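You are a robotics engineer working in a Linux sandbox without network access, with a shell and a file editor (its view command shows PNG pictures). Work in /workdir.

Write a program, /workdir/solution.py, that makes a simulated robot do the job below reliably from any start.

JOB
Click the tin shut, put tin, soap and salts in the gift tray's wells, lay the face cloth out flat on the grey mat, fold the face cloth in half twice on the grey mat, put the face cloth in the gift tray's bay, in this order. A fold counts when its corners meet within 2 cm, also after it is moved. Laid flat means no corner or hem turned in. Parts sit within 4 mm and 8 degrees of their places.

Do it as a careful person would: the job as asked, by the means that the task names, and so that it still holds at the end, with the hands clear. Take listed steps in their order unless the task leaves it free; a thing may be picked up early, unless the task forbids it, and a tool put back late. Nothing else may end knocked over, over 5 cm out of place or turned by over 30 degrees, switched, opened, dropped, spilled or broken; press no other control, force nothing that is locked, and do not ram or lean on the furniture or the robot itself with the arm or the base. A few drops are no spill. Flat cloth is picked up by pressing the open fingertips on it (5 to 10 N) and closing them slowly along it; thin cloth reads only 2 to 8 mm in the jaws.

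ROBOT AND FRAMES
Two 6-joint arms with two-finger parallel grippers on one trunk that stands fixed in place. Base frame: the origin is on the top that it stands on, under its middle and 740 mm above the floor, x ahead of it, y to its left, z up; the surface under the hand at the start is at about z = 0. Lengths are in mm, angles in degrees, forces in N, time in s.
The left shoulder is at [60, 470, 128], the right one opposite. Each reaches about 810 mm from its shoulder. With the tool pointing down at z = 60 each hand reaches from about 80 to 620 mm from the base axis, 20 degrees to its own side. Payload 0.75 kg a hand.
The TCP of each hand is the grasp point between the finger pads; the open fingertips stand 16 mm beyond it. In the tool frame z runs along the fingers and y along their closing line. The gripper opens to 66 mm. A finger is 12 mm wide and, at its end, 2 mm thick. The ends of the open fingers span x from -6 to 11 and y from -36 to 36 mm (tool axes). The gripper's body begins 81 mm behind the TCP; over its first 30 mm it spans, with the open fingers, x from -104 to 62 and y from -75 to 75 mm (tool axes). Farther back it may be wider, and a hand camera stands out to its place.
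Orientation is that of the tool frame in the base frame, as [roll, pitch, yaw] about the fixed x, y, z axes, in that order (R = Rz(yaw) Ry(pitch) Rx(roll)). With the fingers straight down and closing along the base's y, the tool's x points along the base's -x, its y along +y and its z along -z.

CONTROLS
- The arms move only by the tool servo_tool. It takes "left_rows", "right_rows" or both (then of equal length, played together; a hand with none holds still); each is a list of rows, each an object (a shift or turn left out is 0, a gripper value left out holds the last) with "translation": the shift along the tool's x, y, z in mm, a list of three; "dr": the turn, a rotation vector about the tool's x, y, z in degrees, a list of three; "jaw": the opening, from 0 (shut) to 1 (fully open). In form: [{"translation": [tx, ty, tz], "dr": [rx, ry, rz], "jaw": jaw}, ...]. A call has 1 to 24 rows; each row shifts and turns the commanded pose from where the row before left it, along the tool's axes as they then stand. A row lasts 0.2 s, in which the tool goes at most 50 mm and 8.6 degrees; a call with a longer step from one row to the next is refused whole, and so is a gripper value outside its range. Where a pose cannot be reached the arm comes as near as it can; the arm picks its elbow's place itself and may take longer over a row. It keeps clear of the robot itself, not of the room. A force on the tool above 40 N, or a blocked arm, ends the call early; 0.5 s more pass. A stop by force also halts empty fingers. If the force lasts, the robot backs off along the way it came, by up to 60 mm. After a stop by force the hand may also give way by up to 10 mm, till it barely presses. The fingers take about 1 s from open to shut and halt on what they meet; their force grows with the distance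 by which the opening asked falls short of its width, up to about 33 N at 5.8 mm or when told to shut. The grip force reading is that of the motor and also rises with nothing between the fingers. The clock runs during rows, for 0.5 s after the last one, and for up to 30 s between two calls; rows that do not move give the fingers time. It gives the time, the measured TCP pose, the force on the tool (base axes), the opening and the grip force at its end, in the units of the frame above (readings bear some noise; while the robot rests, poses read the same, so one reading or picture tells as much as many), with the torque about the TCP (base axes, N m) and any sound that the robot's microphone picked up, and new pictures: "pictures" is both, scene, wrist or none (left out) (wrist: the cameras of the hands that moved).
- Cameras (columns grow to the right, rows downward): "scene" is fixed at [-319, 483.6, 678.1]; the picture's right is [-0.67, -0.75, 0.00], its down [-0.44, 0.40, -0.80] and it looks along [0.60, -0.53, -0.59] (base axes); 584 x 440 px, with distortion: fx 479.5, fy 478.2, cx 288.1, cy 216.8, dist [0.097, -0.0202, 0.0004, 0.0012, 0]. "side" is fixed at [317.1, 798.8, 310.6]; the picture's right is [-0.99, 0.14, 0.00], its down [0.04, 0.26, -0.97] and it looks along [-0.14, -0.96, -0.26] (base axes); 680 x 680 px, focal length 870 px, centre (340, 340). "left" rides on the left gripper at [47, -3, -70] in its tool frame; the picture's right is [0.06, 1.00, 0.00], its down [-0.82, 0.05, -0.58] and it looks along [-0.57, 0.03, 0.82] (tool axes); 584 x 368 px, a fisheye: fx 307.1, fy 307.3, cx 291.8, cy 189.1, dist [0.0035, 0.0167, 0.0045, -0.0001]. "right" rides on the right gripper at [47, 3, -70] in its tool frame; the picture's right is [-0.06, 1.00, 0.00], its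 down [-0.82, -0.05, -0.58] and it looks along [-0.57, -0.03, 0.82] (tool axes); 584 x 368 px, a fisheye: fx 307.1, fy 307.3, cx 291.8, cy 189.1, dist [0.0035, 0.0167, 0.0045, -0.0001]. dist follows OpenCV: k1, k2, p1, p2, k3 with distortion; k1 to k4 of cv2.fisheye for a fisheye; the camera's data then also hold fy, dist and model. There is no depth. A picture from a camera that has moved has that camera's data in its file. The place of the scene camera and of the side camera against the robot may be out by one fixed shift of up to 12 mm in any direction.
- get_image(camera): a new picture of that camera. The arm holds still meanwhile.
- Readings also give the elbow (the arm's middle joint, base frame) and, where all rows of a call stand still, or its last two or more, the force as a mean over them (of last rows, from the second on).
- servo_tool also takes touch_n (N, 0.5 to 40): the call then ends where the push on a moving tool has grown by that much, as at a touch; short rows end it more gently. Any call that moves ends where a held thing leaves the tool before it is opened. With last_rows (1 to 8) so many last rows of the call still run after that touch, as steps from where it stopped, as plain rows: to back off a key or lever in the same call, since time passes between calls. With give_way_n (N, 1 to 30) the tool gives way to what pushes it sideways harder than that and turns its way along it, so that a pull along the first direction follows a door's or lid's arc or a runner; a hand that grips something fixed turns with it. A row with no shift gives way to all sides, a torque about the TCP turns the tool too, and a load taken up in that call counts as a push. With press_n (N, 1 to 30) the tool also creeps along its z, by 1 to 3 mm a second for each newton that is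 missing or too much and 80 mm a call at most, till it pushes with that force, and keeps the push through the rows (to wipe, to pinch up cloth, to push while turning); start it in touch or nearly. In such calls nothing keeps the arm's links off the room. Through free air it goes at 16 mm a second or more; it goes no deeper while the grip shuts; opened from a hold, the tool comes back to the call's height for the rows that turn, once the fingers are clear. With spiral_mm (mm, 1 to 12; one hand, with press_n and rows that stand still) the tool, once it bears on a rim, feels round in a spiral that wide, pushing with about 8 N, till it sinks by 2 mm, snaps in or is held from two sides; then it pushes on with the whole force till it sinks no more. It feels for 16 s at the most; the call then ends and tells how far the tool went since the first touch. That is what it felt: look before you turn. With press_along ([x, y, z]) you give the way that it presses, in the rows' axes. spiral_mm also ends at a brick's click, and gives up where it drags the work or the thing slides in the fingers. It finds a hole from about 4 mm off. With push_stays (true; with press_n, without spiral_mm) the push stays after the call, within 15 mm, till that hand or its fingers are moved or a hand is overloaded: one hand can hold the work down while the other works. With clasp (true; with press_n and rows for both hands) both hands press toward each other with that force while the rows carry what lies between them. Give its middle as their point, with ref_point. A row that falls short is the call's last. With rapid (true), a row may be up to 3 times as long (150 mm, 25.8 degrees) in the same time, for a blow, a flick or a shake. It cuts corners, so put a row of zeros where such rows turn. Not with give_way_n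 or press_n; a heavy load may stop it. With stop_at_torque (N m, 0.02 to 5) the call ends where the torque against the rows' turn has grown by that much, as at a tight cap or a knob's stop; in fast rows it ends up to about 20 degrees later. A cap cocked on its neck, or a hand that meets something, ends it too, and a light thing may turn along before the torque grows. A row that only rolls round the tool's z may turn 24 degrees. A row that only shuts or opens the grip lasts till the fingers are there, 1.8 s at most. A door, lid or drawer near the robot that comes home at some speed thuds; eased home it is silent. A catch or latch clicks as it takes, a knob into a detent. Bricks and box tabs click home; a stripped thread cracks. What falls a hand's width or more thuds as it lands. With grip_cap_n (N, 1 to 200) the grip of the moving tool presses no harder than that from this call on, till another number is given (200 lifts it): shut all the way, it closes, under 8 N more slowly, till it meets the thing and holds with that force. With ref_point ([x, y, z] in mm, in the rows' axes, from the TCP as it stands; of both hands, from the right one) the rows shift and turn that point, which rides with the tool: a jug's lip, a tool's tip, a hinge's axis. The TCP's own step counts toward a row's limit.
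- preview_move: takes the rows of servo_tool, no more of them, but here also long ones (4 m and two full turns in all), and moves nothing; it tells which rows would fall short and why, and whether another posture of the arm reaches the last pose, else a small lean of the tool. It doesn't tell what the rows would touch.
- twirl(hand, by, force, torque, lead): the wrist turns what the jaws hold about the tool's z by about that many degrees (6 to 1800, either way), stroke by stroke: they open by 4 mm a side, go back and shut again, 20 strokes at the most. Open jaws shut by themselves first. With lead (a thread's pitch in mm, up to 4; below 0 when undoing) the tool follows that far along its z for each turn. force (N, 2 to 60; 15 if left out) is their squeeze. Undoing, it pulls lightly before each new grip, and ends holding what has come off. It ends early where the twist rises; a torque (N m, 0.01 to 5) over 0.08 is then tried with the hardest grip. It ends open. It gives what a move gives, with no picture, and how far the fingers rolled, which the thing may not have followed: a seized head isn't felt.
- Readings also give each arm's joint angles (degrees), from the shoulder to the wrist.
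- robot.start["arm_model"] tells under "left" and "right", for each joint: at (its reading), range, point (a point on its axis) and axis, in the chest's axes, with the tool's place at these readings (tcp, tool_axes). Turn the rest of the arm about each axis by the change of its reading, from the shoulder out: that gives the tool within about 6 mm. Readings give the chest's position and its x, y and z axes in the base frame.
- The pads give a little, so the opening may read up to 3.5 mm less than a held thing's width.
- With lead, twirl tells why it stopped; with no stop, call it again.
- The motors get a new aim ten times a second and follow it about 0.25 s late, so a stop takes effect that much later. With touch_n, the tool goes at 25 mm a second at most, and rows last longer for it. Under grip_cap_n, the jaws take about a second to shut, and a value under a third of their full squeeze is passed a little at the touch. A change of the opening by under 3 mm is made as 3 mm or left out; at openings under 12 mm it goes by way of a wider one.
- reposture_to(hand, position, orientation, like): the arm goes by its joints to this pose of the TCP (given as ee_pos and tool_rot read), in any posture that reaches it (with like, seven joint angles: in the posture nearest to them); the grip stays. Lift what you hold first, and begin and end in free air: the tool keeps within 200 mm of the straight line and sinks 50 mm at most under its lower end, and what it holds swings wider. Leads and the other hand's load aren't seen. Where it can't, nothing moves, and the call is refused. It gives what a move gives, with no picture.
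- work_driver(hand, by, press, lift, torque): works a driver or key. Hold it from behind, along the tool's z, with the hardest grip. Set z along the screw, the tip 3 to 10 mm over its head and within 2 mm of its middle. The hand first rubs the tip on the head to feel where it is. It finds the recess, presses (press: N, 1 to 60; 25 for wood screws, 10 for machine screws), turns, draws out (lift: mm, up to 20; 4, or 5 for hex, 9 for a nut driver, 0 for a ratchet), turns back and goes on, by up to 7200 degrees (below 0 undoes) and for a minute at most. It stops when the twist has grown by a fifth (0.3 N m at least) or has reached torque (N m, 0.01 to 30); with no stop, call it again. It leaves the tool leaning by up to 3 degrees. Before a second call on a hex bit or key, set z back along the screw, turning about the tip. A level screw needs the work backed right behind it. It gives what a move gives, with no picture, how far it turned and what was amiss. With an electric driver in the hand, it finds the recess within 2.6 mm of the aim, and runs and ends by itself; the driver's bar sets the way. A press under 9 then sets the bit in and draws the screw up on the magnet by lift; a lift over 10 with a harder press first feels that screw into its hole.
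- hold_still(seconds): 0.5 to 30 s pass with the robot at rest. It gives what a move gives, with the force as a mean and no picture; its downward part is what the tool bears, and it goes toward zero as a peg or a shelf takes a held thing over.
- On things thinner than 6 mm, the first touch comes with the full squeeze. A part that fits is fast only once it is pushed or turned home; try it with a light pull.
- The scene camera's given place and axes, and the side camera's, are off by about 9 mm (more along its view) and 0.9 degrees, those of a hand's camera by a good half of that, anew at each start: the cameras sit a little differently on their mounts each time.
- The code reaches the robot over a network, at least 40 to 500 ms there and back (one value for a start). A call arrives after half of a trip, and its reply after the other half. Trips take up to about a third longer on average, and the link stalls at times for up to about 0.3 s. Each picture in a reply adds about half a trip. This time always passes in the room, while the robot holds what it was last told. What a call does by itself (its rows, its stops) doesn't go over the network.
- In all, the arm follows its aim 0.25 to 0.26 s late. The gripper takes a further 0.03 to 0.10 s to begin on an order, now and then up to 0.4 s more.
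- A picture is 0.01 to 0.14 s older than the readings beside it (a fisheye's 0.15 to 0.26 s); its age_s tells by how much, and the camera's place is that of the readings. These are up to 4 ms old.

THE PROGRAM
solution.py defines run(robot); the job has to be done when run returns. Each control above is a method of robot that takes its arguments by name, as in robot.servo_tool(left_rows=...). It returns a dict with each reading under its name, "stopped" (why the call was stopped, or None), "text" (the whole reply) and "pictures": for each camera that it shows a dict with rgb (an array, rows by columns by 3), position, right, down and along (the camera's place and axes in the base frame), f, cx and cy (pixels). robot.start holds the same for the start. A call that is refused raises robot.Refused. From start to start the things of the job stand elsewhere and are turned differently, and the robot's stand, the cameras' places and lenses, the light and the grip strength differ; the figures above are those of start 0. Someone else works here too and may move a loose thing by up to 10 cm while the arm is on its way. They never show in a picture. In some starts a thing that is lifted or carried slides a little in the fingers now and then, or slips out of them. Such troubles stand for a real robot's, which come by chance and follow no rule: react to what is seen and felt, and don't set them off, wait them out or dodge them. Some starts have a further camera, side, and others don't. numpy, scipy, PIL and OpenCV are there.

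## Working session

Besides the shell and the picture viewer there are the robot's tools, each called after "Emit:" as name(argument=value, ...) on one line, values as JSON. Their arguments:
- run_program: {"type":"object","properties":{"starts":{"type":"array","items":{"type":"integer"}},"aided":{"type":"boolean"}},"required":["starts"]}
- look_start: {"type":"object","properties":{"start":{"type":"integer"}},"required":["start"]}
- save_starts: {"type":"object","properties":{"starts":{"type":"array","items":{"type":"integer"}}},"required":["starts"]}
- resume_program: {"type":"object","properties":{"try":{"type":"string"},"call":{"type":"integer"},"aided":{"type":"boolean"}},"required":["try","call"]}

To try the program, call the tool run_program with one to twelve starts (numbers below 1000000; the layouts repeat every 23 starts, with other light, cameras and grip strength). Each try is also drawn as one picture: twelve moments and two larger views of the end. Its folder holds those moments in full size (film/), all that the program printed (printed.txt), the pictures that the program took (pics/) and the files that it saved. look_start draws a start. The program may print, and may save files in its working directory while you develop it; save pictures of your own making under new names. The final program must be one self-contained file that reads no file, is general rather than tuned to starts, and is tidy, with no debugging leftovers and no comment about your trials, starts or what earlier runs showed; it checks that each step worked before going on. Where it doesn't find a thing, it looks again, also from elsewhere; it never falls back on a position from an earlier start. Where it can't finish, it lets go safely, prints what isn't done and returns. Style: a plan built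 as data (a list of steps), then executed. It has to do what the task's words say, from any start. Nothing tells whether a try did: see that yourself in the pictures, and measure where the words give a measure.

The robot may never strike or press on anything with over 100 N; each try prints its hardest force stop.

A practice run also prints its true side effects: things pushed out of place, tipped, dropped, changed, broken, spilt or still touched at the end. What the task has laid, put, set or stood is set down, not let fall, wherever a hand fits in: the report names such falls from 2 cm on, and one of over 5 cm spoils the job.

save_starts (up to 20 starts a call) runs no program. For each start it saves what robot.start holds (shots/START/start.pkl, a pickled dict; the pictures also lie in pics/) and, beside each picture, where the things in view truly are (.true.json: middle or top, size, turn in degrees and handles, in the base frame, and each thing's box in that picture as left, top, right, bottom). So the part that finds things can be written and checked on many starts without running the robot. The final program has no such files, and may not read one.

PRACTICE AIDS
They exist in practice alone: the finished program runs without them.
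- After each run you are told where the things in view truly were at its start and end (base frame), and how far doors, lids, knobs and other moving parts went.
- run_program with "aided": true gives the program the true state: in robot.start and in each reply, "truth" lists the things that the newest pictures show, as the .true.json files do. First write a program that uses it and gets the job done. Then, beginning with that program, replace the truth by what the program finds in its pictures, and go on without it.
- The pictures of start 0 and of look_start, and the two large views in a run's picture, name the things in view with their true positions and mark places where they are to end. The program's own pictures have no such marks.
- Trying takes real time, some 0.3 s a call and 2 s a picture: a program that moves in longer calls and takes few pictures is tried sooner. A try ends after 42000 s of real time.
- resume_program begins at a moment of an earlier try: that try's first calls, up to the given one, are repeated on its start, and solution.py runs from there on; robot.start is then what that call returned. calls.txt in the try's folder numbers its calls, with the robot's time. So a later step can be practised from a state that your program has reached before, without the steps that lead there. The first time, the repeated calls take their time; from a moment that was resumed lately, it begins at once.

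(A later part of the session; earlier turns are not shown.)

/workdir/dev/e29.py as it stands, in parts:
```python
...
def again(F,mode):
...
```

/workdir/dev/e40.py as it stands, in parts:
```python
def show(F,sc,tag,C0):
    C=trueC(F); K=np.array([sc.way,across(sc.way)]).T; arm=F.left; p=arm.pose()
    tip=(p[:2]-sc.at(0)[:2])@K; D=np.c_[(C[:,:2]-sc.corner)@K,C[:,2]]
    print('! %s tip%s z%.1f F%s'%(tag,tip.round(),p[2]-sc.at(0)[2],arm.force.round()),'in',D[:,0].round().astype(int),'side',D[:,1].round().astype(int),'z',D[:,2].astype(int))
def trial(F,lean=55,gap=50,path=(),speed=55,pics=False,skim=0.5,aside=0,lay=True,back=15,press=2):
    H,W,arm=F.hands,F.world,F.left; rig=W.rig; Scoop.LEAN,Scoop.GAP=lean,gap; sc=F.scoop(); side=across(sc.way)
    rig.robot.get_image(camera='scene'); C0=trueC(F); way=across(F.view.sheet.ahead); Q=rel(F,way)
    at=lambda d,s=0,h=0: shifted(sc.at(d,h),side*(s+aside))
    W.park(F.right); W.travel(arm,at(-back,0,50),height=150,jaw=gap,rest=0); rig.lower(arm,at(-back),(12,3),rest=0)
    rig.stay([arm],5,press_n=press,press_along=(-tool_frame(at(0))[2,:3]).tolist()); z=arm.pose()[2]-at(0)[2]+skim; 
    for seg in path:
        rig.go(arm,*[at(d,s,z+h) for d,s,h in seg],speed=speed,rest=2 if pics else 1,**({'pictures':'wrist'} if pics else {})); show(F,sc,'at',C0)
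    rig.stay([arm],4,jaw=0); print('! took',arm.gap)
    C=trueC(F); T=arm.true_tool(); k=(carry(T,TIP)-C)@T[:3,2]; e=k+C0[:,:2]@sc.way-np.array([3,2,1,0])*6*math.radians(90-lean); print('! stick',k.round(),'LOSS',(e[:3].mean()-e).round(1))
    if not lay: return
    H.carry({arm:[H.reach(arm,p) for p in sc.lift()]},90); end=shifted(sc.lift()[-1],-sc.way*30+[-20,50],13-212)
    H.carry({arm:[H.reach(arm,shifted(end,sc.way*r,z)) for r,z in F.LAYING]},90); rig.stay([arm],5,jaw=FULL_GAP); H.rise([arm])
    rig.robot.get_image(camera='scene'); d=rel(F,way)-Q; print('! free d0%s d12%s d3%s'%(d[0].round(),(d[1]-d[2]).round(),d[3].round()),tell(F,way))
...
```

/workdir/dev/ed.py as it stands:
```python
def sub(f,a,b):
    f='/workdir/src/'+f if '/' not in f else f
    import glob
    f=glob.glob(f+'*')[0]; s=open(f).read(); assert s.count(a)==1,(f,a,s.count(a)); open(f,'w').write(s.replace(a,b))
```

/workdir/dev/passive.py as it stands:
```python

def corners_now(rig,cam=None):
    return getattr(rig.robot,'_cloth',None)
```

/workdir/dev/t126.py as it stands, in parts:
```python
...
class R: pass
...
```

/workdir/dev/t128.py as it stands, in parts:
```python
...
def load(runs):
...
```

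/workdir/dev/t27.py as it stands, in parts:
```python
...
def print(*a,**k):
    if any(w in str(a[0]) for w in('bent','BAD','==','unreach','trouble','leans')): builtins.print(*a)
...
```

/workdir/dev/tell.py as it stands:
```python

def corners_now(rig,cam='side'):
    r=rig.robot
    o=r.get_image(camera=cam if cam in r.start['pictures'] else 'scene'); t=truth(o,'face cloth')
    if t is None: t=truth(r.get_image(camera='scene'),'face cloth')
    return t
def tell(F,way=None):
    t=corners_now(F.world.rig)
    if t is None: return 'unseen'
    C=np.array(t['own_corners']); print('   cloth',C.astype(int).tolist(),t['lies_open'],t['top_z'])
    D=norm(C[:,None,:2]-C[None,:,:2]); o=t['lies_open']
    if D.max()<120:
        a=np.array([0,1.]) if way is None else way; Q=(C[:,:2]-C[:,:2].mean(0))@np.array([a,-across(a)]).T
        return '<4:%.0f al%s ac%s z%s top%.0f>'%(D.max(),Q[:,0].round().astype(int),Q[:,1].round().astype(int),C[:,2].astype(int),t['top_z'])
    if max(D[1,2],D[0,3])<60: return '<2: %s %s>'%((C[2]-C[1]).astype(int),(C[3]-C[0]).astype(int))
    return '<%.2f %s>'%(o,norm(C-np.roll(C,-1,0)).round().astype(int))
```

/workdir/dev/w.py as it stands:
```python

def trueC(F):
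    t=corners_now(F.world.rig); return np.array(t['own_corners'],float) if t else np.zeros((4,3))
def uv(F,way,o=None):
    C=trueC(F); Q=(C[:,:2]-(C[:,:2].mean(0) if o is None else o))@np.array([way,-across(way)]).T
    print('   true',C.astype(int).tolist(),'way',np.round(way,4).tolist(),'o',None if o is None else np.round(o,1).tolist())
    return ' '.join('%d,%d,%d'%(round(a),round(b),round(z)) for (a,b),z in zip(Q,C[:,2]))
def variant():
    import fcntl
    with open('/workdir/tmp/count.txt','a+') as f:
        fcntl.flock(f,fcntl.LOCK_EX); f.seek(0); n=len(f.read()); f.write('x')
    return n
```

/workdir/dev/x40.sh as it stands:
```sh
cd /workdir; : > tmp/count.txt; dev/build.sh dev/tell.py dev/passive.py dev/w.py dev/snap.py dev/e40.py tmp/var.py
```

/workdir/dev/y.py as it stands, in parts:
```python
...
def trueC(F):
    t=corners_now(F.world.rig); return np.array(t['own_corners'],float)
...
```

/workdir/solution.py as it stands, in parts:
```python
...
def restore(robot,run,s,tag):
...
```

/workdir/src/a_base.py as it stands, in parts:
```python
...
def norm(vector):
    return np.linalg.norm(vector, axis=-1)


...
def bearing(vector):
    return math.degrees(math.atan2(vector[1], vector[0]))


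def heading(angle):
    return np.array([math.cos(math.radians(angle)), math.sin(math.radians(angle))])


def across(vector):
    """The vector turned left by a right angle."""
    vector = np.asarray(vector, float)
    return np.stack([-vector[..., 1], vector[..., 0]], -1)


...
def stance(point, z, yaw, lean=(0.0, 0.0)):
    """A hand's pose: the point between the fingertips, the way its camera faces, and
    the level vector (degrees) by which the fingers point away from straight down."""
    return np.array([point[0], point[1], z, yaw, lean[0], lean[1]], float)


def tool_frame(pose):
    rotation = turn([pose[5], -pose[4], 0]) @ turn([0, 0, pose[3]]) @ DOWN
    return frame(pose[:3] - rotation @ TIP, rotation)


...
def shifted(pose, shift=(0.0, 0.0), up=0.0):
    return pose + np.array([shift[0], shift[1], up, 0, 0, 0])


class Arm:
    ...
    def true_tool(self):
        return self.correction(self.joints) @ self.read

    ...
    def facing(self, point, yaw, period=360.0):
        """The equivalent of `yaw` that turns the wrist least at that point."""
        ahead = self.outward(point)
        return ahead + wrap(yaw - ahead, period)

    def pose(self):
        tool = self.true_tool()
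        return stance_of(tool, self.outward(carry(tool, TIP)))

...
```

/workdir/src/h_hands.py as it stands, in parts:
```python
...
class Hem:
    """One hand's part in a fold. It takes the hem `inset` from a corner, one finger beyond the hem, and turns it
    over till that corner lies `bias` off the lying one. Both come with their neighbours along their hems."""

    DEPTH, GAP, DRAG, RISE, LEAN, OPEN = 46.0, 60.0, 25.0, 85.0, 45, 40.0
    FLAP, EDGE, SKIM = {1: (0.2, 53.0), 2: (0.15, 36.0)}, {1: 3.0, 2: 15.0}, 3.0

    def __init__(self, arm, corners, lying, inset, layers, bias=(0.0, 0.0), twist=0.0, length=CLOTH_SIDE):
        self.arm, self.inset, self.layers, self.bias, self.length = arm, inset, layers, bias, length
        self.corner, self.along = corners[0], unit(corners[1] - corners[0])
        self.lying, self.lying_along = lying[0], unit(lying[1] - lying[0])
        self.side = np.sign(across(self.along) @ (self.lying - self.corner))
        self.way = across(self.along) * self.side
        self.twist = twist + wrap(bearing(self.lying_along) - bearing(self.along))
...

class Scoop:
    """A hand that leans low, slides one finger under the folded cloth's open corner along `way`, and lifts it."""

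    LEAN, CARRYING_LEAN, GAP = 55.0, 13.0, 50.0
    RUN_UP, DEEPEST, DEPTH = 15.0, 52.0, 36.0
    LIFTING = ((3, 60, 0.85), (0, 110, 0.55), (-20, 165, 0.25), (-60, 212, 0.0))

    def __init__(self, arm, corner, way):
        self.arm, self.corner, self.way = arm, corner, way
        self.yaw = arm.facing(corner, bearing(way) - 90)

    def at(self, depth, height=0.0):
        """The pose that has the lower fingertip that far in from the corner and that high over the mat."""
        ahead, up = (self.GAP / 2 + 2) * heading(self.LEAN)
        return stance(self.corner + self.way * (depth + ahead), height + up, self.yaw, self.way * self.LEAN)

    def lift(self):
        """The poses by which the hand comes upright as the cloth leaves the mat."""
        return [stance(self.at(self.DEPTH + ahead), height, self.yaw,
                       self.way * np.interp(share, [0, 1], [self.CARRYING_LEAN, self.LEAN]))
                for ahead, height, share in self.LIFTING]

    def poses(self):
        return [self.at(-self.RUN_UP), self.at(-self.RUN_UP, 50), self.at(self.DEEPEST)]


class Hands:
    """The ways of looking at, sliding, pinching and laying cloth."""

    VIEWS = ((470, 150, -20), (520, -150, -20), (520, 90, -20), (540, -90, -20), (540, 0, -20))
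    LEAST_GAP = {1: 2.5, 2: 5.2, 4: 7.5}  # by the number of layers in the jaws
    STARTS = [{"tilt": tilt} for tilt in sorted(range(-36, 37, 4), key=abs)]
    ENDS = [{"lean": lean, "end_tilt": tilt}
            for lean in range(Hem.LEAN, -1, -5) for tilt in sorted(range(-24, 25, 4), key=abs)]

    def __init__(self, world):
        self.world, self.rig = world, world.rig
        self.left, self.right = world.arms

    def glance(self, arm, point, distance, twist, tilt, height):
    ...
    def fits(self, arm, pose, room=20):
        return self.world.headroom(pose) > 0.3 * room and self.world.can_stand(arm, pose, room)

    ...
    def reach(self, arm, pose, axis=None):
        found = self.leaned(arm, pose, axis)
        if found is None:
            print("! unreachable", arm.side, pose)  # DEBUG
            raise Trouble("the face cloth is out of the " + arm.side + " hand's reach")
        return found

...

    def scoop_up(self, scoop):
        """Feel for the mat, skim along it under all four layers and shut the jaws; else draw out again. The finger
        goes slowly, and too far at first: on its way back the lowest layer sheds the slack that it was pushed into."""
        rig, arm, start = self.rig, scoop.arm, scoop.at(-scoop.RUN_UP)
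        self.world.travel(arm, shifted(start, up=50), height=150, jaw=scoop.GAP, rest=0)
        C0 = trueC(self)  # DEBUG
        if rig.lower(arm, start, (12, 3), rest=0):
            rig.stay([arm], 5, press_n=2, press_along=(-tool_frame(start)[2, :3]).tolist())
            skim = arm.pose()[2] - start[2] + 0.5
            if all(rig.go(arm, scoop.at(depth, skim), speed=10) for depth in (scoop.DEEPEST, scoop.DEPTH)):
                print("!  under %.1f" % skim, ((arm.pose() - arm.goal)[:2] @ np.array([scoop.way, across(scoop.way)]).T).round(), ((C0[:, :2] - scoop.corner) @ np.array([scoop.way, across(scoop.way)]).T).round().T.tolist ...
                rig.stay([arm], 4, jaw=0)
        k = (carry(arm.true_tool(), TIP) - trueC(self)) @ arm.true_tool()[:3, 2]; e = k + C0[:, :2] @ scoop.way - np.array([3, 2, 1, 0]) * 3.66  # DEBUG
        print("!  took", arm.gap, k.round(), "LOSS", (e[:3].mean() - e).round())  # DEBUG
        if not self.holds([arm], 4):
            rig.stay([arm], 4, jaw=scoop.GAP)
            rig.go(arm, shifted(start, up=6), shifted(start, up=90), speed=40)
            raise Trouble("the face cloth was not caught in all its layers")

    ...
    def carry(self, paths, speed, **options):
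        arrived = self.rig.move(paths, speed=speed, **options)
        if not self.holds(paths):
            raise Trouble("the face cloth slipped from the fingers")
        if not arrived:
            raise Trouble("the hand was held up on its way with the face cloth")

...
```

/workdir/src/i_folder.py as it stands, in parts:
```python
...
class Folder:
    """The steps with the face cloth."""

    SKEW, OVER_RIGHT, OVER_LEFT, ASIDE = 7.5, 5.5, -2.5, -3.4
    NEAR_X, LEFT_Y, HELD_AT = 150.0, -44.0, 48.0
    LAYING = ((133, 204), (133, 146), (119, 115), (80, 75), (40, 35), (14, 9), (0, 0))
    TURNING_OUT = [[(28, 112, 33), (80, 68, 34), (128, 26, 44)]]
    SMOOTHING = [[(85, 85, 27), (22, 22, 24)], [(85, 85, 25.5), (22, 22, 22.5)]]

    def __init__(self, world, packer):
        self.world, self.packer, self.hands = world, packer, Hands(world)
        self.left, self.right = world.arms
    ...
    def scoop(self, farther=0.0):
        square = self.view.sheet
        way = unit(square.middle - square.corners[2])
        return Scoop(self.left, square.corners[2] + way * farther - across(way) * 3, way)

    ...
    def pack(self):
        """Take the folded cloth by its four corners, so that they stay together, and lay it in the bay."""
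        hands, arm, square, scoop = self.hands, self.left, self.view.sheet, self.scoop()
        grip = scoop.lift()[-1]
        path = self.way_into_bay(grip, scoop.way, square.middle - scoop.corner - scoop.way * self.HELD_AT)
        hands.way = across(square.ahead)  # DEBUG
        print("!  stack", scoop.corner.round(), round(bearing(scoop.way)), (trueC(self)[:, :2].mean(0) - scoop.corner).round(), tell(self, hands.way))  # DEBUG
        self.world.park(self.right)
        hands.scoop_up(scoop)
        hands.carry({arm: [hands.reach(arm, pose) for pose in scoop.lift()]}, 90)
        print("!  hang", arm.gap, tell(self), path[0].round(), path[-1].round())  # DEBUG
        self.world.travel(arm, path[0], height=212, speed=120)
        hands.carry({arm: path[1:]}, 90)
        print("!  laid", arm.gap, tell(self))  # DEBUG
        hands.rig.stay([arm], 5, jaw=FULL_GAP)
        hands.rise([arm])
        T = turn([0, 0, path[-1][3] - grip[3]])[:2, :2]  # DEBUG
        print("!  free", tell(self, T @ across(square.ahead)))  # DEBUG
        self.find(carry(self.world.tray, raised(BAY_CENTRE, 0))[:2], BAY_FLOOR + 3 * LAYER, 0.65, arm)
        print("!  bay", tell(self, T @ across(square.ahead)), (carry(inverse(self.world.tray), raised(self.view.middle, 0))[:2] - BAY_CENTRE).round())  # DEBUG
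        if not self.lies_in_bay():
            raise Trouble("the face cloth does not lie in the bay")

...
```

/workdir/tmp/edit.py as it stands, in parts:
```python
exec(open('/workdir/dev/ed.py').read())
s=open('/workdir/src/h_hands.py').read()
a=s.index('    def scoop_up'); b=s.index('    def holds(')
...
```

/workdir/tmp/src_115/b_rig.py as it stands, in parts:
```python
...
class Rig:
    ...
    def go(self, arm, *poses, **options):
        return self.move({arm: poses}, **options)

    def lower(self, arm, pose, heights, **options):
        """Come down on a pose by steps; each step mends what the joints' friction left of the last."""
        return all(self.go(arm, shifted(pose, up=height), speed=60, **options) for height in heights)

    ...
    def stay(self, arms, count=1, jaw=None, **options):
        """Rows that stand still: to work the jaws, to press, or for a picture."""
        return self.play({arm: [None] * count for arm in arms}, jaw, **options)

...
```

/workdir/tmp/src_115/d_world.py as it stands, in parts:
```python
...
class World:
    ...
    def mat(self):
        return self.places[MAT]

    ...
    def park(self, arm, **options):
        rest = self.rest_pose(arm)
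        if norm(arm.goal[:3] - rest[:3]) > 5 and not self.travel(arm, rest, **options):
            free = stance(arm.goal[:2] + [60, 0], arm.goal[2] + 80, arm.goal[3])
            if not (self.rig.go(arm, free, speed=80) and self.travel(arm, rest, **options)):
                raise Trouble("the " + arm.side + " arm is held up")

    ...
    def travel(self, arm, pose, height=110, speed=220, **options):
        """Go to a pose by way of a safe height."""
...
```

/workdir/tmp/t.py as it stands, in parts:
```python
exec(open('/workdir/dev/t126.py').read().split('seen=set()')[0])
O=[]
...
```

Emit:
resume_program(try="127_start777", call=177, aided=true)

```text
start 777: the program ran to its end; ended at 474 s after 14 calls; force stops 0; side effects: face cloth is still touched; picture: runs/131_start777/film.png
truly, at the start (base frame, mm): scrub tin middle [299.0, 141.0, 23.0], turned 91.0 degrees; soap bar middle [391.0, 241.0, 20.0], turned 83.0 degrees; bath salt tube middle [295.0, 241.0, 37.0], turned 91.0 degrees; tin lid middle [396.0, 145.0, 12.0], turned 91.0 degrees; face cloth middle [273.0, -495.0, 21.0], its own corners [[248.0, -567.0, 7.0], [328.0, -507.0, 3.0], [301.0, -355.0, 3.0], [182.0, -551.0, 6.0]], 34% lying open; grey mat top [185.0, -160.0, 0.0], turned 90.0 degrees; gift tray's bay top [351.0, 192.0, 6.0], turned 91.0 degrees; gift tray middle [310.0, 191.0, 12.0], turned 91.0 degrees
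truly, at the end (base frame, mm): scrub tin middle [206.0, 121.0, 29.0], turned 87.0 degrees; soap bar middle [203.0, 195.0, 28.0], turned 92.0 degrees; bath salt tube middle [202.0, 265.0, 37.0], turned 92.0 degrees; tin lid middle [206.0, 121.0, 44.0], turned 91.0 degrees; face cloth middle [264.0, -202.0, 14.0], its own corners [[215.0, -148.0, 50.0], [213.0, -136.0, 51.0], [218.0, -136.0, 42.0], [220.0, -143.0, 35.0]], 25% lying open; grey mat top [185.0, -160.0, 0.0], turned 90.0 degrees; gift tray's bay top [351.0, 192.0, 6.0], turned 91.0 degrees; gift tray middle [310.0, 191.0, 12.0], turned 91.0 degrees; cotton bud pot middle [675.0, -430.0, 48.0], turned -75.0 degrees
wall 71 s | ! V (127, 777, '11') / ! at tip[-3. -6.] z1.5 F[-4. 14. 10.] in [11 -1  4  3] side [-4  1  4 -6] z [24 16 10  8] / ! at tip[ 9. -9.] z1.3 F[-6. 16. 12.] in [11 -1  4  4] side [-4  1  4 -6] z [25 17 11  9] / ! at tip[21. -9.] z1.3 F[-7. 15. 12.] in [13  1  6  7] side [-3  2  5 -5] z [29 26 18 14] / ! at tip[35. -6.] z1.4 F[-8. 15. 14.] in [15  6 10 13] side [-3  2  6 -3] z [38 35 25 19] / ! at tip[51. -3.] z1.4 F[-8. 16. 14.] in [20  8 13 23] side [-4  1  4 -4] z [47 43 33 23] / ! at tip[42.  6.] z1.2 F[ -1. -14.   4.] in [16  6 10 15] side [-4  2  6  1] z [43 40 31 22] / ! took 9.1 / ! stick [50. 59. 51. 42.] LOSS [ 1.1 -0.3 -0.8  6.2]
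```

```bash
cd /workdir && cat > tmp/var.py <<'E'
K=(127,777,'11')
def saw(a,b,step,amp,up=0): 
    ds=np.arange(a,b,step if b>a else -step); return [(d,amp*(-1)**i,up*(i%2)) for i,d in enumerate(ds)]+[(b,0,0)]
TODO=[(K,dict(lay=False,speed=60,skim=-1.5,path=[saw(0,44,2,9)])),
(K,dict(lay=False,speed=60,skim=-1.5,path=[saw(0,50,3,9),[(36,0,0)]])),
(K,dict(lay=False,speed=120,skim=-1.5,path=[saw(0,44,1.5,11)])),
(K,dict(lay=True,speed=60,skim=-1,path=[saw(0,50,2,10),saw(50,38,2,10)])),
]
E
bash dev/x40.sh
```

```text
(no output)
```

Emit:
resume_program(try="127_start777", call=177, aided=true)

```text
start 777: the program ran to its end; ended at 471 s after 10 calls; force stops 0; side effects: face cloth is still touched; picture: runs/132_start777/film.png
truly, at the start (base frame, mm): scrub tin middle [299.0, 141.0, 23.0], turned 91.0 degrees; soap bar middle [391.0, 241.0, 20.0], turned 83.0 degrees; bath salt tube middle [295.0, 241.0, 37.0], turned 91.0 degrees; tin lid middle [396.0, 145.0, 12.0], turned 91.0 degrees; face cloth middle [273.0, -495.0, 21.0], its own corners [[248.0, -567.0, 7.0], [328.0, -507.0, 3.0], [301.0, -355.0, 3.0], [182.0, -551.0, 6.0]], 34% lying open; grey mat top [185.0, -160.0, 0.0], turned 90.0 degrees; gift tray's bay top [351.0, 192.0, 6.0], turned 91.0 degrees; gift tray middle [310.0, 191.0, 12.0], turned 91.0 degrees
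truly, at the end (base frame, mm): scrub tin middle [206.0, 121.0, 29.0], turned 87.0 degrees; soap bar middle [203.0, 195.0, 28.0], turned 92.0 degrees; bath salt tube middle [202.0, 265.0, 37.0], turned 92.0 degrees; tin lid middle [206.0, 121.0, 44.0], turned 91.0 degrees; face cloth middle [272.0, -207.0, 14.0], its own corners [[229.0, -140.0, 46.0], [228.0, -129.0, 43.0], [233.0, -133.0, 32.0], [232.0, -147.0, 31.0]], 26% lying open; grey mat top [185.0, -160.0, 0.0], turned 90.0 degrees; gift tray's bay top [351.0, 192.0, 6.0], turned 91.0 degrees; gift tray middle [310.0, 191.0, 12.0], turned 91.0 degrees; cotton bud pot middle [675.0, -430.0, 48.0], turned -75.0 degrees
wall 69 s | ! V (127, 777, '11') / ! at tip[ 39. -14.] z1.7 F[-4. -3.  5.] in [16  5 11 17] side [-2  2  4 -6] z [39 34 24 18] / ! took 8.8 / ! stick [43. 48. 37. 28.] LOSS [-2.6 -0.2  2.8  9.2]
```

Emit:
resume_program(try="127_start777", call=177, aided=true)

```text
start 777: the program ran to its end; ended at 470 s after 11 calls; force stops 0; side effects: face cloth is still touched; picture: runs/133_start777/film.png
truly, at the start (base frame, mm): scrub tin middle [299.0, 141.0, 23.0], turned 91.0 degrees; soap bar middle [391.0, 241.0, 20.0], turned 83.0 degrees; bath salt tube middle [295.0, 241.0, 37.0], turned 91.0 degrees; tin lid middle [396.0, 145.0, 12.0], turned 91.0 degrees; face cloth middle [273.0, -495.0, 21.0], its own corners [[248.0, -567.0, 7.0], [328.0, -507.0, 3.0], [301.0, -355.0, 3.0], [182.0, -551.0, 6.0]], 34% lying open; grey mat top [185.0, -160.0, 0.0], turned 90.0 degrees; gift tray's bay top [351.0, 192.0, 6.0], turned 91.0 degrees; gift tray middle [310.0, 191.0, 12.0], turned 91.0 degrees
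truly, at the end (base frame, mm): scrub tin middle [206.0, 121.0, 29.0], turned 87.0 degrees; soap bar middle [203.0, 195.0, 28.0], turned 92.0 degrees; bath salt tube middle [202.0, 265.0, 37.0], turned 92.0 degrees; tin lid middle [206.0, 121.0, 44.0], turned 91.0 degrees; face cloth middle [261.0, -203.0, 14.0], its own corners [[207.0, -149.0, 50.0], [206.0, -137.0, 49.0], [213.0, -138.0, 41.0], [212.0, -145.0, 36.0]], 26% lying open; grey mat top [185.0, -160.0, 0.0], turned 90.0 degrees; gift tray's bay top [351.0, 192.0, 6.0], turned 91.0 degrees; gift tray middle [310.0, 191.0, 12.0], turned 91.0 degrees; cotton bud pot middle [675.0, -430.0, 48.0], turned -75.0 degrees
wall 62 s | ! V (127, 777, '11') / ! at tip[ 45. -13.] z1.7 F[-4. 14. 10.] in [18  7 13 19] side [-1  3  5 -6] z [43 38 27 22] / ! at tip[38. -5.] z1.2 F[ -2. -13.   1.] in [15  5 10 12] side [-4  3  7  0] z [40 37 28 21] / ! took 9.1 / ! stick [49. 56. 47. 41.] LOSS [-0.3 -0.1  0.5  4.7]
```

Emit:
resume_program(try="127_start777", call=177, aided=true)

```text
start 777: the program ran to its end; ended at 469 s after 10 calls; force stops 0; side effects: face cloth is still touched; picture: runs/134_start777/film.png
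truly, at the start (base frame, mm): scrub tin middle [299.0, 141.0, 23.0], turned 91.0 degrees; soap bar middle [391.0, 241.0, 20.0], turned 83.0 degrees; bath salt tube middle [295.0, 241.0, 37.0], turned 91.0 degrees; tin lid middle [396.0, 145.0, 12.0], turned 91.0 degrees; face cloth middle [273.0, -495.0, 21.0], its own corners [[248.0, -567.0, 7.0], [328.0, -507.0, 3.0], [301.0, -355.0, 3.0], [182.0, -551.0, 6.0]], 34% lying open; grey mat top [185.0, -160.0, 0.0], turned 90.0 degrees; gift tray's bay top [351.0, 192.0, 6.0], turned 91.0 degrees; gift tray middle [310.0, 191.0, 12.0], turned 91.0 degrees
truly, at the end (base frame, mm): scrub tin middle [206.0, 121.0, 29.0], turned 87.0 degrees; soap bar middle [203.0, 195.0, 28.0], turned 92.0 degrees; bath salt tube middle [202.0, 265.0, 37.0], turned 92.0 degrees; tin lid middle [206.0, 121.0, 44.0], turned 91.0 degrees; face cloth middle [263.0, -205.0, 15.0], its own corners [[213.0, -146.0, 53.0], [213.0, -135.0, 52.0], [220.0, -139.0, 44.0], [213.0, -146.0, 40.0]], 25% lying open; grey mat top [185.0, -160.0, 0.0], turned 90.0 degrees; gift tray's bay top [351.0, 192.0, 6.0], turned 91.0 degrees; gift tray middle [310.0, 191.0, 12.0], turned 91.0 degrees; cotton bud pot middle [675.0, -430.0, 48.0], turned -75.0 degrees
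wall 48 s | ! V (127, 777, '11') / ! at tip[ 40. -15.] z1.4 F[-4. -5.  5.] in [18  6 12 13] side [-2  2  5 -6] z [40 36 26 23] / ! took 8.8 / ! stick [51. 58. 47. 44.] LOSS [-1.6 -0.4  2.   2.6]
```

Emit:
resume_program(try="127_start777", call=177, aided=true)

```text
start 777: the program ran to its end; ended at 489 s after 17 calls; force stops 0; side effects: none; picture: runs/135_start777/film.png
truly, at the start (base frame, mm): scrub tin middle [299.0, 141.0, 23.0], turned 91.0 degrees; soap bar middle [391.0, 241.0, 20.0], turned 83.0 degrees; bath salt tube middle [295.0, 241.0, 37.0], turned 91.0 degrees; tin lid middle [396.0, 145.0, 12.0], turned 91.0 degrees; face cloth middle [273.0, -495.0, 21.0], its own corners [[248.0, -567.0, 7.0], [328.0, -507.0, 3.0], [301.0, -355.0, 3.0], [182.0, -551.0, 6.0]], 34% lying open; grey mat top [185.0, -160.0, 0.0], turned 90.0 degrees; gift tray's bay top [351.0, 192.0, 6.0], turned 91.0 degrees; gift tray middle [310.0, 191.0, 12.0], turned 91.0 degrees
truly, at the end (base frame, mm): scrub tin middle [206.0, 121.0, 29.0], turned 87.0 degrees; soap bar middle [203.0, 195.0, 28.0], turned 92.0 degrees; bath salt tube middle [202.0, 265.0, 37.0], turned 92.0 degrees; tin lid middle [206.0, 121.0, 44.0], turned 91.0 degrees; face cloth middle [169.0, -86.0, 12.0], its own corners [[113.0, -24.0, 23.0], [111.0, -10.0, 18.0], [112.0, -8.0, 11.0], [108.0, -15.0, 5.0]], 27% lying open; grey mat top [185.0, -160.0, 0.0], turned 90.0 degrees; gift tray's bay top [351.0, 192.0, 6.0], turned 91.0 degrees; gift tray middle [310.0, 191.0, 12.0], turned 91.0 degrees; cotton bud pot middle [675.0, -430.0, 48.0], turned -75.0 degrees
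wall 143 s | ! V (127, 777, '11') / ! at tip[ 46. -12.] z1.5 F[-5. 14.  9.] in [19  7 13 21] side [-1  4  7 -4] z [43 38 27 20] / ! at tip[41. -1.] z1.1 F[ -1. -13.   1.] in [15  5 11 17] side [-3  5 10  4] z [42 38 29 20] / ! took 9.1 / ! stick [51. 58. 49. 39.] LOSS [-0.5  0.2  0.3  7.9] / ! free d0[-4.  1.] d12[-4.  4.] d3[0. 2.] <4:16 al[-10   4   6  -1] ac[ 3  0  1 -3] z[23 17 11  5] top38>
```

```bash
cd /workdir && python3 - <<'E'
s=open('dev/e40.py').read()
s=s.replace("back=15,press=2):","back=15,press=2,steep=None,carry_lean=13,drag=0):")
s=s.replace("    rig.stay([arm],4,jaw=0); print('! took',arm.gap)","""    Scoop.CARRYING_LEAN=carry_lean
    if steep:
        d=path[-1][-1][0]; ps=[]
        for k in np.linspace(0,1,5)[1:]:
            Scoop.LEAN=lean+(steep[0]-lean)*k; ps.append(at(d+steep[1]*k,0,z+steep[2]*k))
        rig.go(arm,*ps,speed=30,rest=1); show(F,sc,'steep',C0); lean=steep[0]
    rig.stay([arm],4,jaw=0); print('! took',arm.gap)""")
s=s.replace("for r,z in F.LAYING]},90)","for r,z in [(r+drag,z) for r,z in F.LAYING]+[(0,0)]]},90)")
open('dev/e40.py','w').write(s)
E
cat > tmp/var.py <<'E'
K=(127,777,'11')
def saw(a,b,step,amp,up=0): 
    ds=np.arange(a,b,step if b>a else -step); return [(d,amp*(-1)**i,up*(i%2)) for i,d in enumerate(ds)]+[(b,0,0)]
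B=dict(lay=True,speed=120,skim=-1.5,path=[saw(0,38,1.5,11)])
TODO=[(K,dict(B)),
(K,dict(B,steep=(35,0,4))),
(K,dict(B,steep=(18,-4,16))),
(K,dict(B,carry_lean=35,drag=15)),
]
E
bash dev/x40.sh
```

```text
(no output)
```

Emit:
resume_program(try="127_start777", call=177, aided=true)

```text
start 777: the program ran to its end; ended at 480 s after 15 calls; force stops 0; side effects: none; picture: runs/136_start777/film.png
truly, at the start (base frame, mm): scrub tin middle [299.0, 141.0, 23.0], turned 91.0 degrees; soap bar middle [391.0, 241.0, 20.0], turned 83.0 degrees; bath salt tube middle [295.0, 241.0, 37.0], turned 91.0 degrees; tin lid middle [396.0, 145.0, 12.0], turned 91.0 degrees; face cloth middle [273.0, -495.0, 21.0], its own corners [[248.0, -567.0, 7.0], [328.0, -507.0, 3.0], [301.0, -355.0, 3.0], [182.0, -551.0, 6.0]], 34% lying open; grey mat top [185.0, -160.0, 0.0], turned 90.0 degrees; gift tray's bay top [351.0, 192.0, 6.0], turned 91.0 degrees; gift tray middle [310.0, 191.0, 12.0], turned 91.0 degrees
truly, at the end (base frame, mm): scrub tin middle [206.0, 121.0, 29.0], turned 87.0 degrees; soap bar middle [203.0, 195.0, 28.0], turned 92.0 degrees; bath salt tube middle [202.0, 265.0, 37.0], turned 92.0 degrees; tin lid middle [206.0, 121.0, 44.0], turned 91.0 degrees; face cloth middle [177.0, -83.0, 12.0], its own corners [[127.0, -15.0, 24.0], [128.0, 0.0, 17.0], [129.0, -1.0, 11.0], [122.0, -8.0, 6.0]], 27% lying open; grey mat top [185.0, -160.0, 0.0], turned 90.0 degrees; gift tray's bay top [351.0, 192.0, 6.0], turned 91.0 degrees; gift tray middle [310.0, 191.0, 12.0], turned 91.0 degrees; cotton bud pot middle [675.0, -430.0, 48.0], turned -75.0 degrees
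wall 118 s | ! V (127, 777, '11') / ! at tip[ 35. -13.] z1.5 F[-4. -7.  5.] in [15  4 10 13] side [-3  2  4 -6] z [37 33 24 20] / ! took 9.1 / ! stick [45. 51. 41. 34.] LOSS [-1.3 -0.6  1.8  6.4] / ! free d0[-4. -2.] d12[-1.  4.] d3[-2. -1.] <4:15 al[-9  6  5 -2] ac[ 1  1  2 -4] z[24 17 11  6] top39>
```

Emit:
resume_program(try="127_start777", call=177, aided=true)

```text
start 777: the program ran to its end; ended at 482 s after 16 calls; force stops 0; side effects: none; picture: runs/137_start777/film.png
truly, at the start (base frame, mm): scrub tin middle [299.0, 141.0, 23.0], turned 91.0 degrees; soap bar middle [391.0, 241.0, 20.0], turned 83.0 degrees; bath salt tube middle [295.0, 241.0, 37.0], turned 91.0 degrees; tin lid middle [396.0, 145.0, 12.0], turned 91.0 degrees; face cloth middle [273.0, -495.0, 21.0], its own corners [[248.0, -567.0, 7.0], [328.0, -507.0, 3.0], [301.0, -355.0, 3.0], [182.0, -551.0, 6.0]], 34% lying open; grey mat top [185.0, -160.0, 0.0], turned 90.0 degrees; gift tray's bay top [351.0, 192.0, 6.0], turned 91.0 degrees; gift tray middle [310.0, 191.0, 12.0], turned 91.0 degrees
truly, at the end (base frame, mm): scrub tin middle [206.0, 121.0, 29.0], turned 87.0 degrees; soap bar middle [203.0, 195.0, 28.0], turned 92.0 degrees; bath salt tube middle [202.0, 265.0, 37.0], turned 92.0 degrees; tin lid middle [206.0, 121.0, 44.0], turned 91.0 degrees; face cloth middle [174.0, -89.0, 12.0], its own corners [[135.0, -12.0, 24.0], [139.0, 1.0, 16.0], [139.0, -1.0, 10.0], [131.0, -10.0, 5.0]], 27% lying open; grey mat top [185.0, -160.0, 0.0], turned 90.0 degrees; gift tray's bay top [351.0, 192.0, 6.0], turned 91.0 degrees; gift tray middle [310.0, 191.0, 12.0], turned 91.0 degrees; cotton bud pot middle [675.0, -430.0, 48.0], turned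 -75.0 degrees
wall 122 s | ! V (127, 777, '11') / ! at tip[ 35. -14.] z1.4 F[-3. -8.  4.] in [15  4 11 12] side [-3  2  4 -6] z [37 33 23 20] / ! steep tip[ 34. -10.] z1.7 F[-5.  9.  5.] in [23 11 17 17] side [ 1  6 10 -1] z [45 43 30 26] / ! took 9.1 / ! stick [47. 51. 36. 30.] LOSS [-2.4 -1.3  3.7  5.2] / ! free d0[-1. -4.] d12[0. 5.] d3[-4. -2.] <4:14 al[-7  7  5 -5] ac[-1  3  3 -5] z[25 16 10  5] top39>
```

Emit:
resume_program(try="127_start777", call=177, aided=true)

```text
start 777: the program ran to its end; ended at 483 s after 16 calls; force stops 0; side effects: none; picture: runs/138_start777/film.png
truly, at the start (base frame, mm): scrub tin middle [299.0, 141.0, 23.0], turned 91.0 degrees; soap bar middle [391.0, 241.0, 20.0], turned 83.0 degrees; bath salt tube middle [295.0, 241.0, 37.0], turned 91.0 degrees; tin lid middle [396.0, 145.0, 12.0], turned 91.0 degrees; face cloth middle [273.0, -495.0, 21.0], its own corners [[248.0, -567.0, 7.0], [328.0, -507.0, 3.0], [301.0, -355.0, 3.0], [182.0, -551.0, 6.0]], 34% lying open; grey mat top [185.0, -160.0, 0.0], turned 90.0 degrees; gift tray's bay top [351.0, 192.0, 6.0], turned 91.0 degrees; gift tray middle [310.0, 191.0, 12.0], turned 91.0 degrees
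truly, at the end (base frame, mm): scrub tin middle [206.0, 121.0, 29.0], turned 87.0 degrees; soap bar middle [203.0, 195.0, 28.0], turned 92.0 degrees; bath salt tube middle [202.0, 265.0, 37.0], turned 92.0 degrees; tin lid middle [206.0, 121.0, 44.0], turned 91.0 degrees; face cloth middle [178.0, -105.0, 12.0], its own corners [[124.0, -32.0, 22.0], [126.0, -22.0, 15.0], [132.0, -24.0, 9.0], [131.0, -34.0, 3.0]], 27% lying open; grey mat top [185.0, -160.0, 0.0], turned 90.0 degrees; gift tray's bay top [351.0, 192.0, 6.0], turned 91.0 degrees; gift tray middle [310.0, 191.0, 12.0], turned 91.0 degrees; cotton bud pot middle [675.0, -430.0, 48.0], turned -75.0 degrees
wall 141 s | ! V (127, 777, '11') / ! at tip[ 35. -13.] z1.4 F[-4. -8.  4.] in [15  5 10 14] side [-3  2  4 -7] z [38 34 24 19] / ! steep tip[-50.  60.] z0.9 F[  3. -13.   5.] in [-46 -57 -54 -54] side [49 54 58 50] z [47 46 35 26] / ! took 9.4 / ! stick [46. 48. 33. 23.] LOSS [-1.9 -0.5  2.4  6. ] / ! free d0[ 2. -6.] d12[-0. -1.] d3[-4.  8.] <4:13 al[-4  6  4 -6] ac[-4 -3  3  3] z[21 15  9  3] top38>
```

Emit:
resume_program(try="127_start777", call=177, aided=true)

```text
start 777: the program ran to its end; ended at 481 s after 15 calls; force stops 0; side effects: face cloth is still touched; picture: runs/139_start777/film.png
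truly, at the start (base frame, mm): scrub tin middle [299.0, 141.0, 23.0], turned 91.0 degrees; soap bar middle [391.0, 241.0, 20.0], turned 83.0 degrees; bath salt tube middle [295.0, 241.0, 37.0], turned 91.0 degrees; tin lid middle [396.0, 145.0, 12.0], turned 91.0 degrees; face cloth middle [273.0, -495.0, 21.0], its own corners [[248.0, -567.0, 7.0], [328.0, -507.0, 3.0], [301.0, -355.0, 3.0], [182.0, -551.0, 6.0]], 34% lying open; grey mat top [185.0, -160.0, 0.0], turned 90.0 degrees; gift tray's bay top [351.0, 192.0, 6.0], turned 91.0 degrees; gift tray middle [310.0, 191.0, 12.0], turned 91.0 degrees
truly, at the end (base frame, mm): scrub tin middle [206.0, 121.0, 29.0], turned 87.0 degrees; soap bar middle [203.0, 195.0, 28.0], turned 92.0 degrees; bath salt tube middle [202.0, 265.0, 37.0], turned 92.0 degrees; tin lid middle [206.0, 121.0, 44.0], turned 91.0 degrees; face cloth middle [174.0, -89.0, 13.0], its own corners [[129.0, -36.0, 51.0], [133.0, -27.0, 54.0], [137.0, -23.0, 42.0], [117.0, -13.0, 7.0]], 27% lying open; grey mat top [185.0, -160.0, 0.0], turned 90.0 degrees; gift tray's bay top [351.0, 192.0, 6.0], turned 91.0 degrees; gift tray middle [310.0, 191.0, 12.0], turned 91.0 degrees; cotton bud pot middle [675.0, -430.0, 48.0], turned -75.0 degrees
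wall 121 s | ! V (127, 777, '11') / ! at tip[ 36. -13.] z1.5 F[-4. -3.  5.] in [15  5 10 12] side [-3  2  4 -7] z [38 34 24 20] / ! took 9.1 / ! stick [46. 55. 44. 38.] LOSS [-0.4 -0.9  1.4  4.3] / ! free d0[-0. -6.] d12[-6.  1.] d3[ 17. -14.] <4:26 al[-11  -2   2  11] ac[  1   4   8 -13] z[51 53 42  7] top53>
```

```bash
cd /workdir && cat dev/t126.py; sed -n '/^class Arm/,$p' src/a_base.py
```

```text
import glob,pickle,sys,re
src=''.join(open(f).read() for f in sorted(glob.glob('/workdir/src/[a-y]_*.py')))
exec('\n'.join(l for l in src.split('\n') if not l.endswith('# DEBUG'))); exec(open('/workdir/dev/snap.py').read())
np.set_printoptions(suppress=True,linewidth=200,precision=0)
class R: pass
seen=set()
for f in sorted(glob.glob('/workdir/runs/*/snap_10.pkl'))[::-1]:
    run,s=map(int,re.findall(r'(\d+)_start(\d+)',f)[0])
    if run<94 or run==96 or s%23 in seen: continue
    seen.add(s%23); r=R(); r.start=pickle.load(open(f.replace('snap_10','log'),'rb'))['out']
    F=restore(r,run,s,'10'); sc=F.scoop()
    try:
        lack=F.lack_of_room(42); sc=F.scoop(lack); sq=F.view.sheet
        path=F.way_into_bay(sc.lift()[-1],sc.way,sq.middle-sq.corners[2]-sc.way*48)
        F.hands.reach(F.right,stance(sq.middle+sc.way*(40+lack),0,F.right.outward(sq.middle)))
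        print(s%23,s,sq.corners[2],round(bearing(sc.way)),'lack',lack,F.lack_of_room(28),'J',F.left.posture(sc.at(0))[0],'tray',F.world.tray[:2,3],round(bearing(F.world.tray[:,0])),'grip',round(sc.yaw),'end',path[-1],'lean',[round(norm(F.hands.reach(F.left,p)[4:])) for p in sc.lift()],'mat',F.world.mat[:2,3])
    except Trouble as e: print(s%23,s,e)
class Arm:
    """One arm's kinematics, its readings and the joint offsets found by calibration."""

    def __init__(self, side, start):
        model = start["arm_model"][side]
        chest = frame(start["chest position"], np.array(start["chest axes"], float).T)
        self.side = side
        self.zero = np.array(model["at"], float)[JOINTS]
        self.limits = np.array(model["range"], float)[JOINTS]
        self.points = carry(chest, np.array(model["point"])[JOINTS])
        self.axes = unit(np.array(model["axis"], float)[JOINTS]) @ chest[:3, :3].T
        self.home = chest @ frame(model["tcp"], Rotation.from_matrix(np.array(model["tool_axes"]).T).as_matrix())
        self.base = self.points[0, :2]
        upper, fore = self.points[2] - self.points[1], self.points[4] - self.points[2]
        self.span = norm(upper) + norm(fore)
        straight = self.zero[2] - math.degrees(math.atan2(np.cross(upper, fore) @ self.axes[2], upper @ fore))
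        self.limits[2, 0] = max(self.limits[2, 0], straight + 6)  # the elbow keeps to one side of straight
        self.hand_length = norm(self.home[:3, 3] - self.points[4])
        self.offsets = np.zeros(6)
        self.update(start)
        self.given_mount = inverse(self.read) @ Camera(start["pictures"][side]).place
        self.mount = self.given_mount
        self.goal = self.pose()
        self.aimed, self.drift = self.joints, np.zeros(6)

    def update(self, reply):
        side = self.side
        rotation = Rotation.from_euler("xyz", reply[side + "_tool_rot"], degrees=True).as_matrix()
        self.read = frame(reply[side + "_ee_pos"], rotation)
        self.joints = np.array(reply[side + "_joint angles"], float)[JOINTS]
        self.force = np.array(reply[side + "_ft_force"], float)
        self.gap = float(reply[side + "_finger_gap"])
        self.grip = float(reply[side + "_grasp_force"])

    def chain(self, joints):
        """The tool's frame and each joint's axis and point at these joint angles."""
        moved, axes, points = np.eye(4), [], []
        for axis, point, angle in zip(self.axes, self.points, joints - self.zero):
            axes.append(moved[:3, :3] @ axis)
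            points.append(carry(moved, point))
            rotation = turn(axis * angle)
            moved = moved @ frame(point - rotation @ point, rotation)
        return moved @ self.home, np.array(axes), np.array(points)

    def tool(self, joints):
        return self.chain(joints)[0]

    def solve(self, target, joints):
        """Joint angles for a tool frame, starting from `joints`, and the miss in mm."""
        for _ in range(40):
            now, axes, points = self.chain(joints)
            miss = np.r_[target[:3, 3] - now[:3, 3], 200 * np.radians(turn_of(target[:3, :3] @ now[:3, :3].T))]
            if norm(miss) < 0.02:
                break
            slope = np.r_[np.cross(axes, now[:3, 3] - points).T, 200 * axes.T]
            step = np.degrees(np.linalg.solve(slope.T @ slope + 25 * np.eye(6), slope.T @ miss))
            joints = np.clip(joints + step * min(1.0, 20 / np.abs(step).max()), *self.limits.T)
        return joints, norm(miss)

    def correction(self, joints, offsets=None):
        """Takes a frame on the hand from where it is read to where it truly is."""
        offsets = self.offsets if offsets is None else offsets
        return self.tool(joints + offsets) @ inverse(self.tool(joints))

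    def true_tool(self):
        return self.correction(self.joints) @ self.read

    def outward(self, point):
        """Bearing of a point from the arm's base."""
        return bearing(np.asarray(point[:2]) - self.base)

    def facing(self, point, yaw, period=360.0):
        """The equivalent of `yaw` that turns the wrist least at that point."""
        ahead = self.outward(point)
        return ahead + wrap(yaw - ahead, period)

    def pose(self):
        tool = self.true_tool()
        return stance_of(tool, self.outward(carry(tool, TIP)))

    def posture(self, pose):
        """Joint angles for a pose, elbow up and wrist unflipped, and the miss in mm."""
        joints = np.array([self.zero[0], 0.0, 90.0, 0.0, 90.0, self.zero[5]])
        swing = self.outward(pose) - self.outward(self.home[:3, 3])
        joints[0] += swing * self.axes[0, 2]
        joints[5] += (pose[3] - swing - bearing(-self.home[:3, 0])) * self.axes[5, 2]
        return self.solve(tool_frame(pose), np.clip(joints, *self.limits.T))

    def reaches(self, pose):
        """Whether the pose is within reach, with room at the joints' ends and between the hand and its own arm."""
        wrist = carry(tool_frame(pose), [0, 0, -self.hand_length])
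        if norm(wrist - self.points[1]) > self.span - 12 or abs(pose[3] - self.outward(pose)) > 175:
            return False
        joints, miss = self.posture(pose)
        room = np.minimum(joints - self.limits[:, 0], self.limits[:, 1] - joints)
        cramped = joints[2] > 152 and abs(joints[5]) > 100
        return bool(miss < 0.5 and room.min() > 6 and joints[4] > 12 and not cramped)
```

```bash
cd /workdir && cp -r src tmp/src_127 && python3 - <<'E'
exec(open('/workdir/dev/ed.py').read())
s=open('src/h_hands.py').read()
a=s.index('class Scoop:'); b=s.index('class Hands:')
s=s[:a]+'''class Scoop:
    """A hand that leans low, works one finger under the folded cloth's open corner along `way`, and lifts it."""

    LEAN, SHUTTING_LEANS, CARRYING_LEAN, GAP = 55.0, (35, 40, 45, 50), 13.0, 50.0
    RUN_UP, DEPTH, SWAY = 15.0, 38.0, 11.0
    LIFTING = ((3, 60, 0.85), (0, 110, 0.55), (-20, 165, 0.25), (-60, 212, 0.0))

    def __init__(self, arm, corner, way):
        self.arm, self.corner, self.way = arm, corner, way
        self.yaw = arm.facing(corner, bearing(way) - 90)
        self.shutting_lean = self.LEAN

    def at(self, depth, height=0.0, lean=LEAN):
        """The pose that has the lower fingertip that far in from the corner and that high over the mat."""
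        ahead, up = (self.GAP / 2 + 2) * heading(lean)
        return stance(self.corner + self.way * (depth + ahead), height + up, self.yaw, self.way * lean)

    def sawing(self, height):
        """The poses by which the finger goes in, swaying, so that it does not drag the lowest layer along."""
        return [shifted(self.at(depth, height), across(self.way) * self.SWAY * (-1) ** index)
                for index, depth in enumerate(np.arange(-2, self.DEPTH, 1.5))] + [self.at(self.DEPTH, height)]

    def rearing(self, height):
        """The poses by which the finger bends the corner up. Held nearly as they will be let go, the layers do not
        shear when they are laid down."""
        return [self.at(self.DEPTH, height + (self.LEAN - lean) / 5, lean)
                for lean in np.linspace(self.LEAN, self.shutting_lean, 5)[1:]]

    def lift(self):
        """The poses by which the hand comes upright as the cloth leaves the mat."""
        return [stance(self.at(self.DEPTH + ahead, 0, self.shutting_lean), height, self.yaw,
                       self.way * np.interp(share, [0, 1], [self.CARRYING_LEAN, self.shutting_lean]))
                for ahead, height, share in self.LIFTING]

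    def poses(self):
        return [self.at(-self.RUN_UP), self.at(-self.RUN_UP, 50), self.at(self.DEPTH + 10)]


'''+s[b:]
a=s.index('    def scoop_up'); b=s.index('        k = (carry(arm.true_tool()')
s=s[:a]+'''    def scoop_up(self, scoop):
        """Feel for the mat, work the finger along it under all four layers and shut the jaws; else draw out again."""
        rig, arm, start = self.rig, scoop.arm, scoop.at(-scoop.RUN_UP)
        scoop.shutting_lean = next((lean for lean in scoop.SHUTTING_LEANS
                                    if self.fits(arm, scoop.at(scoop.DEPTH + 10, 0, lean))), scoop.LEAN)
        self.world.park(self.right)
        self.world.travel(arm, shifted(start, up=50), height=150, jaw=scoop.GAP, rest=0)
        C0 = trueC(self)  # DEBUG
        if rig.lower(arm, start, (12, 3), rest=0):
            rig.stay([arm], 5, press_n=2, press_along=(-tool_frame(start)[2, :3]).tolist())
            skim = arm.pose()[2] - start[2] - 1.5
            if rig.go(arm, *scoop.sawing(skim), speed=120) and rig.go(arm, *scoop.rearing(skim), speed=30):
                print("!  under %.1f" % skim, scoop.shutting_lean, ((arm.pose() - arm.goal)[:2] @ np.array([scoop.way, across(scoop.way)]).T).round(), ((C0[:, :2] - scoop.corner) @ np.array([scoop.way, across(scoop.way)]).T).round().T.tolist())  # DEBUG
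                rig.stay([arm], 4, jaw=0)
'''+s[b:]
s=s.replace("np.array([3, 2, 1, 0]) * 3.66","np.array([3, 2, 1, 0]) * 6 * math.radians(90 - scoop.shutting_lean)")
s=s.replace('2: (0.15, 36.0)','2: (0.15, 38.5)')
open('src/h_hands.py','w').write(s)
sub('i_','        self.world.park(self.right)\n        hands.scoop_up(scoop)\n','        hands.scoop_up(scoop)\n')
sub('i_','7.5, 5.5, -2.5, -3.4','7.4, 5.5, -2.5, -3.0')
E
cat > dev/t130.py <<'E'
exec(open('/workdir/dev/t126.py').read().split('seen=set()')[0])
for f in sorted(glob.glob('/workdir/runs/12[67]*/snap_11.pkl')):
    run,s=map(int,re.findall(r'(\d+)_start(\d+)',f)[0])
    r=R(); r.start=pickle.load(open(f.replace('snap_11','log'),'rb'))['out']
    F=restore(r,run,s,'11'); sc=F.scoop()
    ok=[l for l in (18,22,26,30,35,40,45,50,55) if F.hands.fits(F.left,sc.at(48,0,l))]; sc.shutting_lean=max(ok[0],35)
    print(s,s%23,sc.corner,ok,'lift',[(round(norm(p[4:])),round(norm(F.hands.reach(F.left,p)[4:]))) for p in sc.lift()])
E
python3 dev/t130.py
```

```text
760 1 [ 185. -129.] [30, 35, 40, 45, 50, 55] lift [(32, 32), (25, 31), (18, 30), (13, 27)]
761 2 [ 200. -122.] [30, 35, 40, 45, 50, 55] lift [(32, 32), (25, 31), (18, 30), (13, 24)]
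762 3 [ 199. -132.] [30, 35, 40, 45, 50, 55] lift [(32, 32), (25, 33), (18, 33), (13, 27)]
764 5 [ 192. -122.] [26, 30, 35, 40, 45, 50, 55] lift [(32, 32), (25, 31), (18, 30), (13, 24)]
765 6 [ 186. -128.] [30, 35, 40, 45, 50, 55] lift [(32, 32), (25, 31), (18, 30), (13, 27)]
766 7 [ 178. -118.] [26, 30, 35, 40, 45, 50, 55] lift [(32, 32), (25, 28), (18, 27), (13, 24)]
767 8 [ 194. -119.] [26, 30, 35, 40, 45, 50, 55] lift [(32, 32), (25, 28), (18, 30), (13, 24)]
768 9 [ 194. -120.] [26, 30, 35, 40, 45, 50, 55] lift [(32, 32), (25, 31), (18, 30), (13, 27)]
769 10 [ 197. -127.] [30, 35, 40, 45, 50, 55] lift [(32, 32), (25, 31), (18, 30), (13, 27)]
776 17 [ 185. -127.] [30, 35, 40, 45, 50, 55] lift [(32, 32), (25, 30), (18, 29), (13, 27)]
777 18 [ 197. -130.] [30, 35, 40, 45, 50, 55] lift [(32, 32), (25, 31), (18, 33), (13, 27)]
778 19 [ 198. -130.] [30, 35, 40, 45, 50, 55] lift [(32, 32), (25, 33), (18, 33), (13, 27)]
779 20 [ 201. -120.] [26, 30, 35, 40, 45, 50, 55] lift [(32, 32), (25, 31), (18, 30), (13, 24)]
780 21 [ 196. -130.] [30, 35, 40, 45, 50, 55] lift [(32, 32), (25, 33), (18, 33), (13, 27)]
781 22 [ 199. -127.] [30, 35, 40, 45, 50, 55] lift [(32, 32), (25, 31), (18, 30), (13, 27)]
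782 0 [ 194. -118.] [26, 30, 35, 40, 45, 50, 55] lift [(32, 32), (25, 28), (18, 30), (13, 24)]
783 1 [ 192. -136.] [35, 40, 45, 50, 55] lift [(32, 32), (25, 33), (18, 33), (13, 30)]
784 2 [ 200. -124.] [30, 35, 40, 45, 50, 55] lift [(32, 32), (25, 31), (18, 30), (13, 27)]
785 3 [ 197. -132.] [30, 35, 40, 45, 50, 55] lift [(32, 32), (25, 33), (18, 32), (13, 30)]
786 4 [ 187. -112.] [26, 30, 35, 40, 45, 50, 55] lift [(32, 32), (25, 28), (18, 27), (13, 24)]
787 5 [ 200. -123.] [30, 35, 40, 45, 50, 55] lift [(32, 32), (25, 31), (18, 30), (13, 27)]
788 6 [ 200. -138.] [35, 40, 45, 50, 55] lift [(32, 32), (25, 34), (18, 33), (13, 30)]
```

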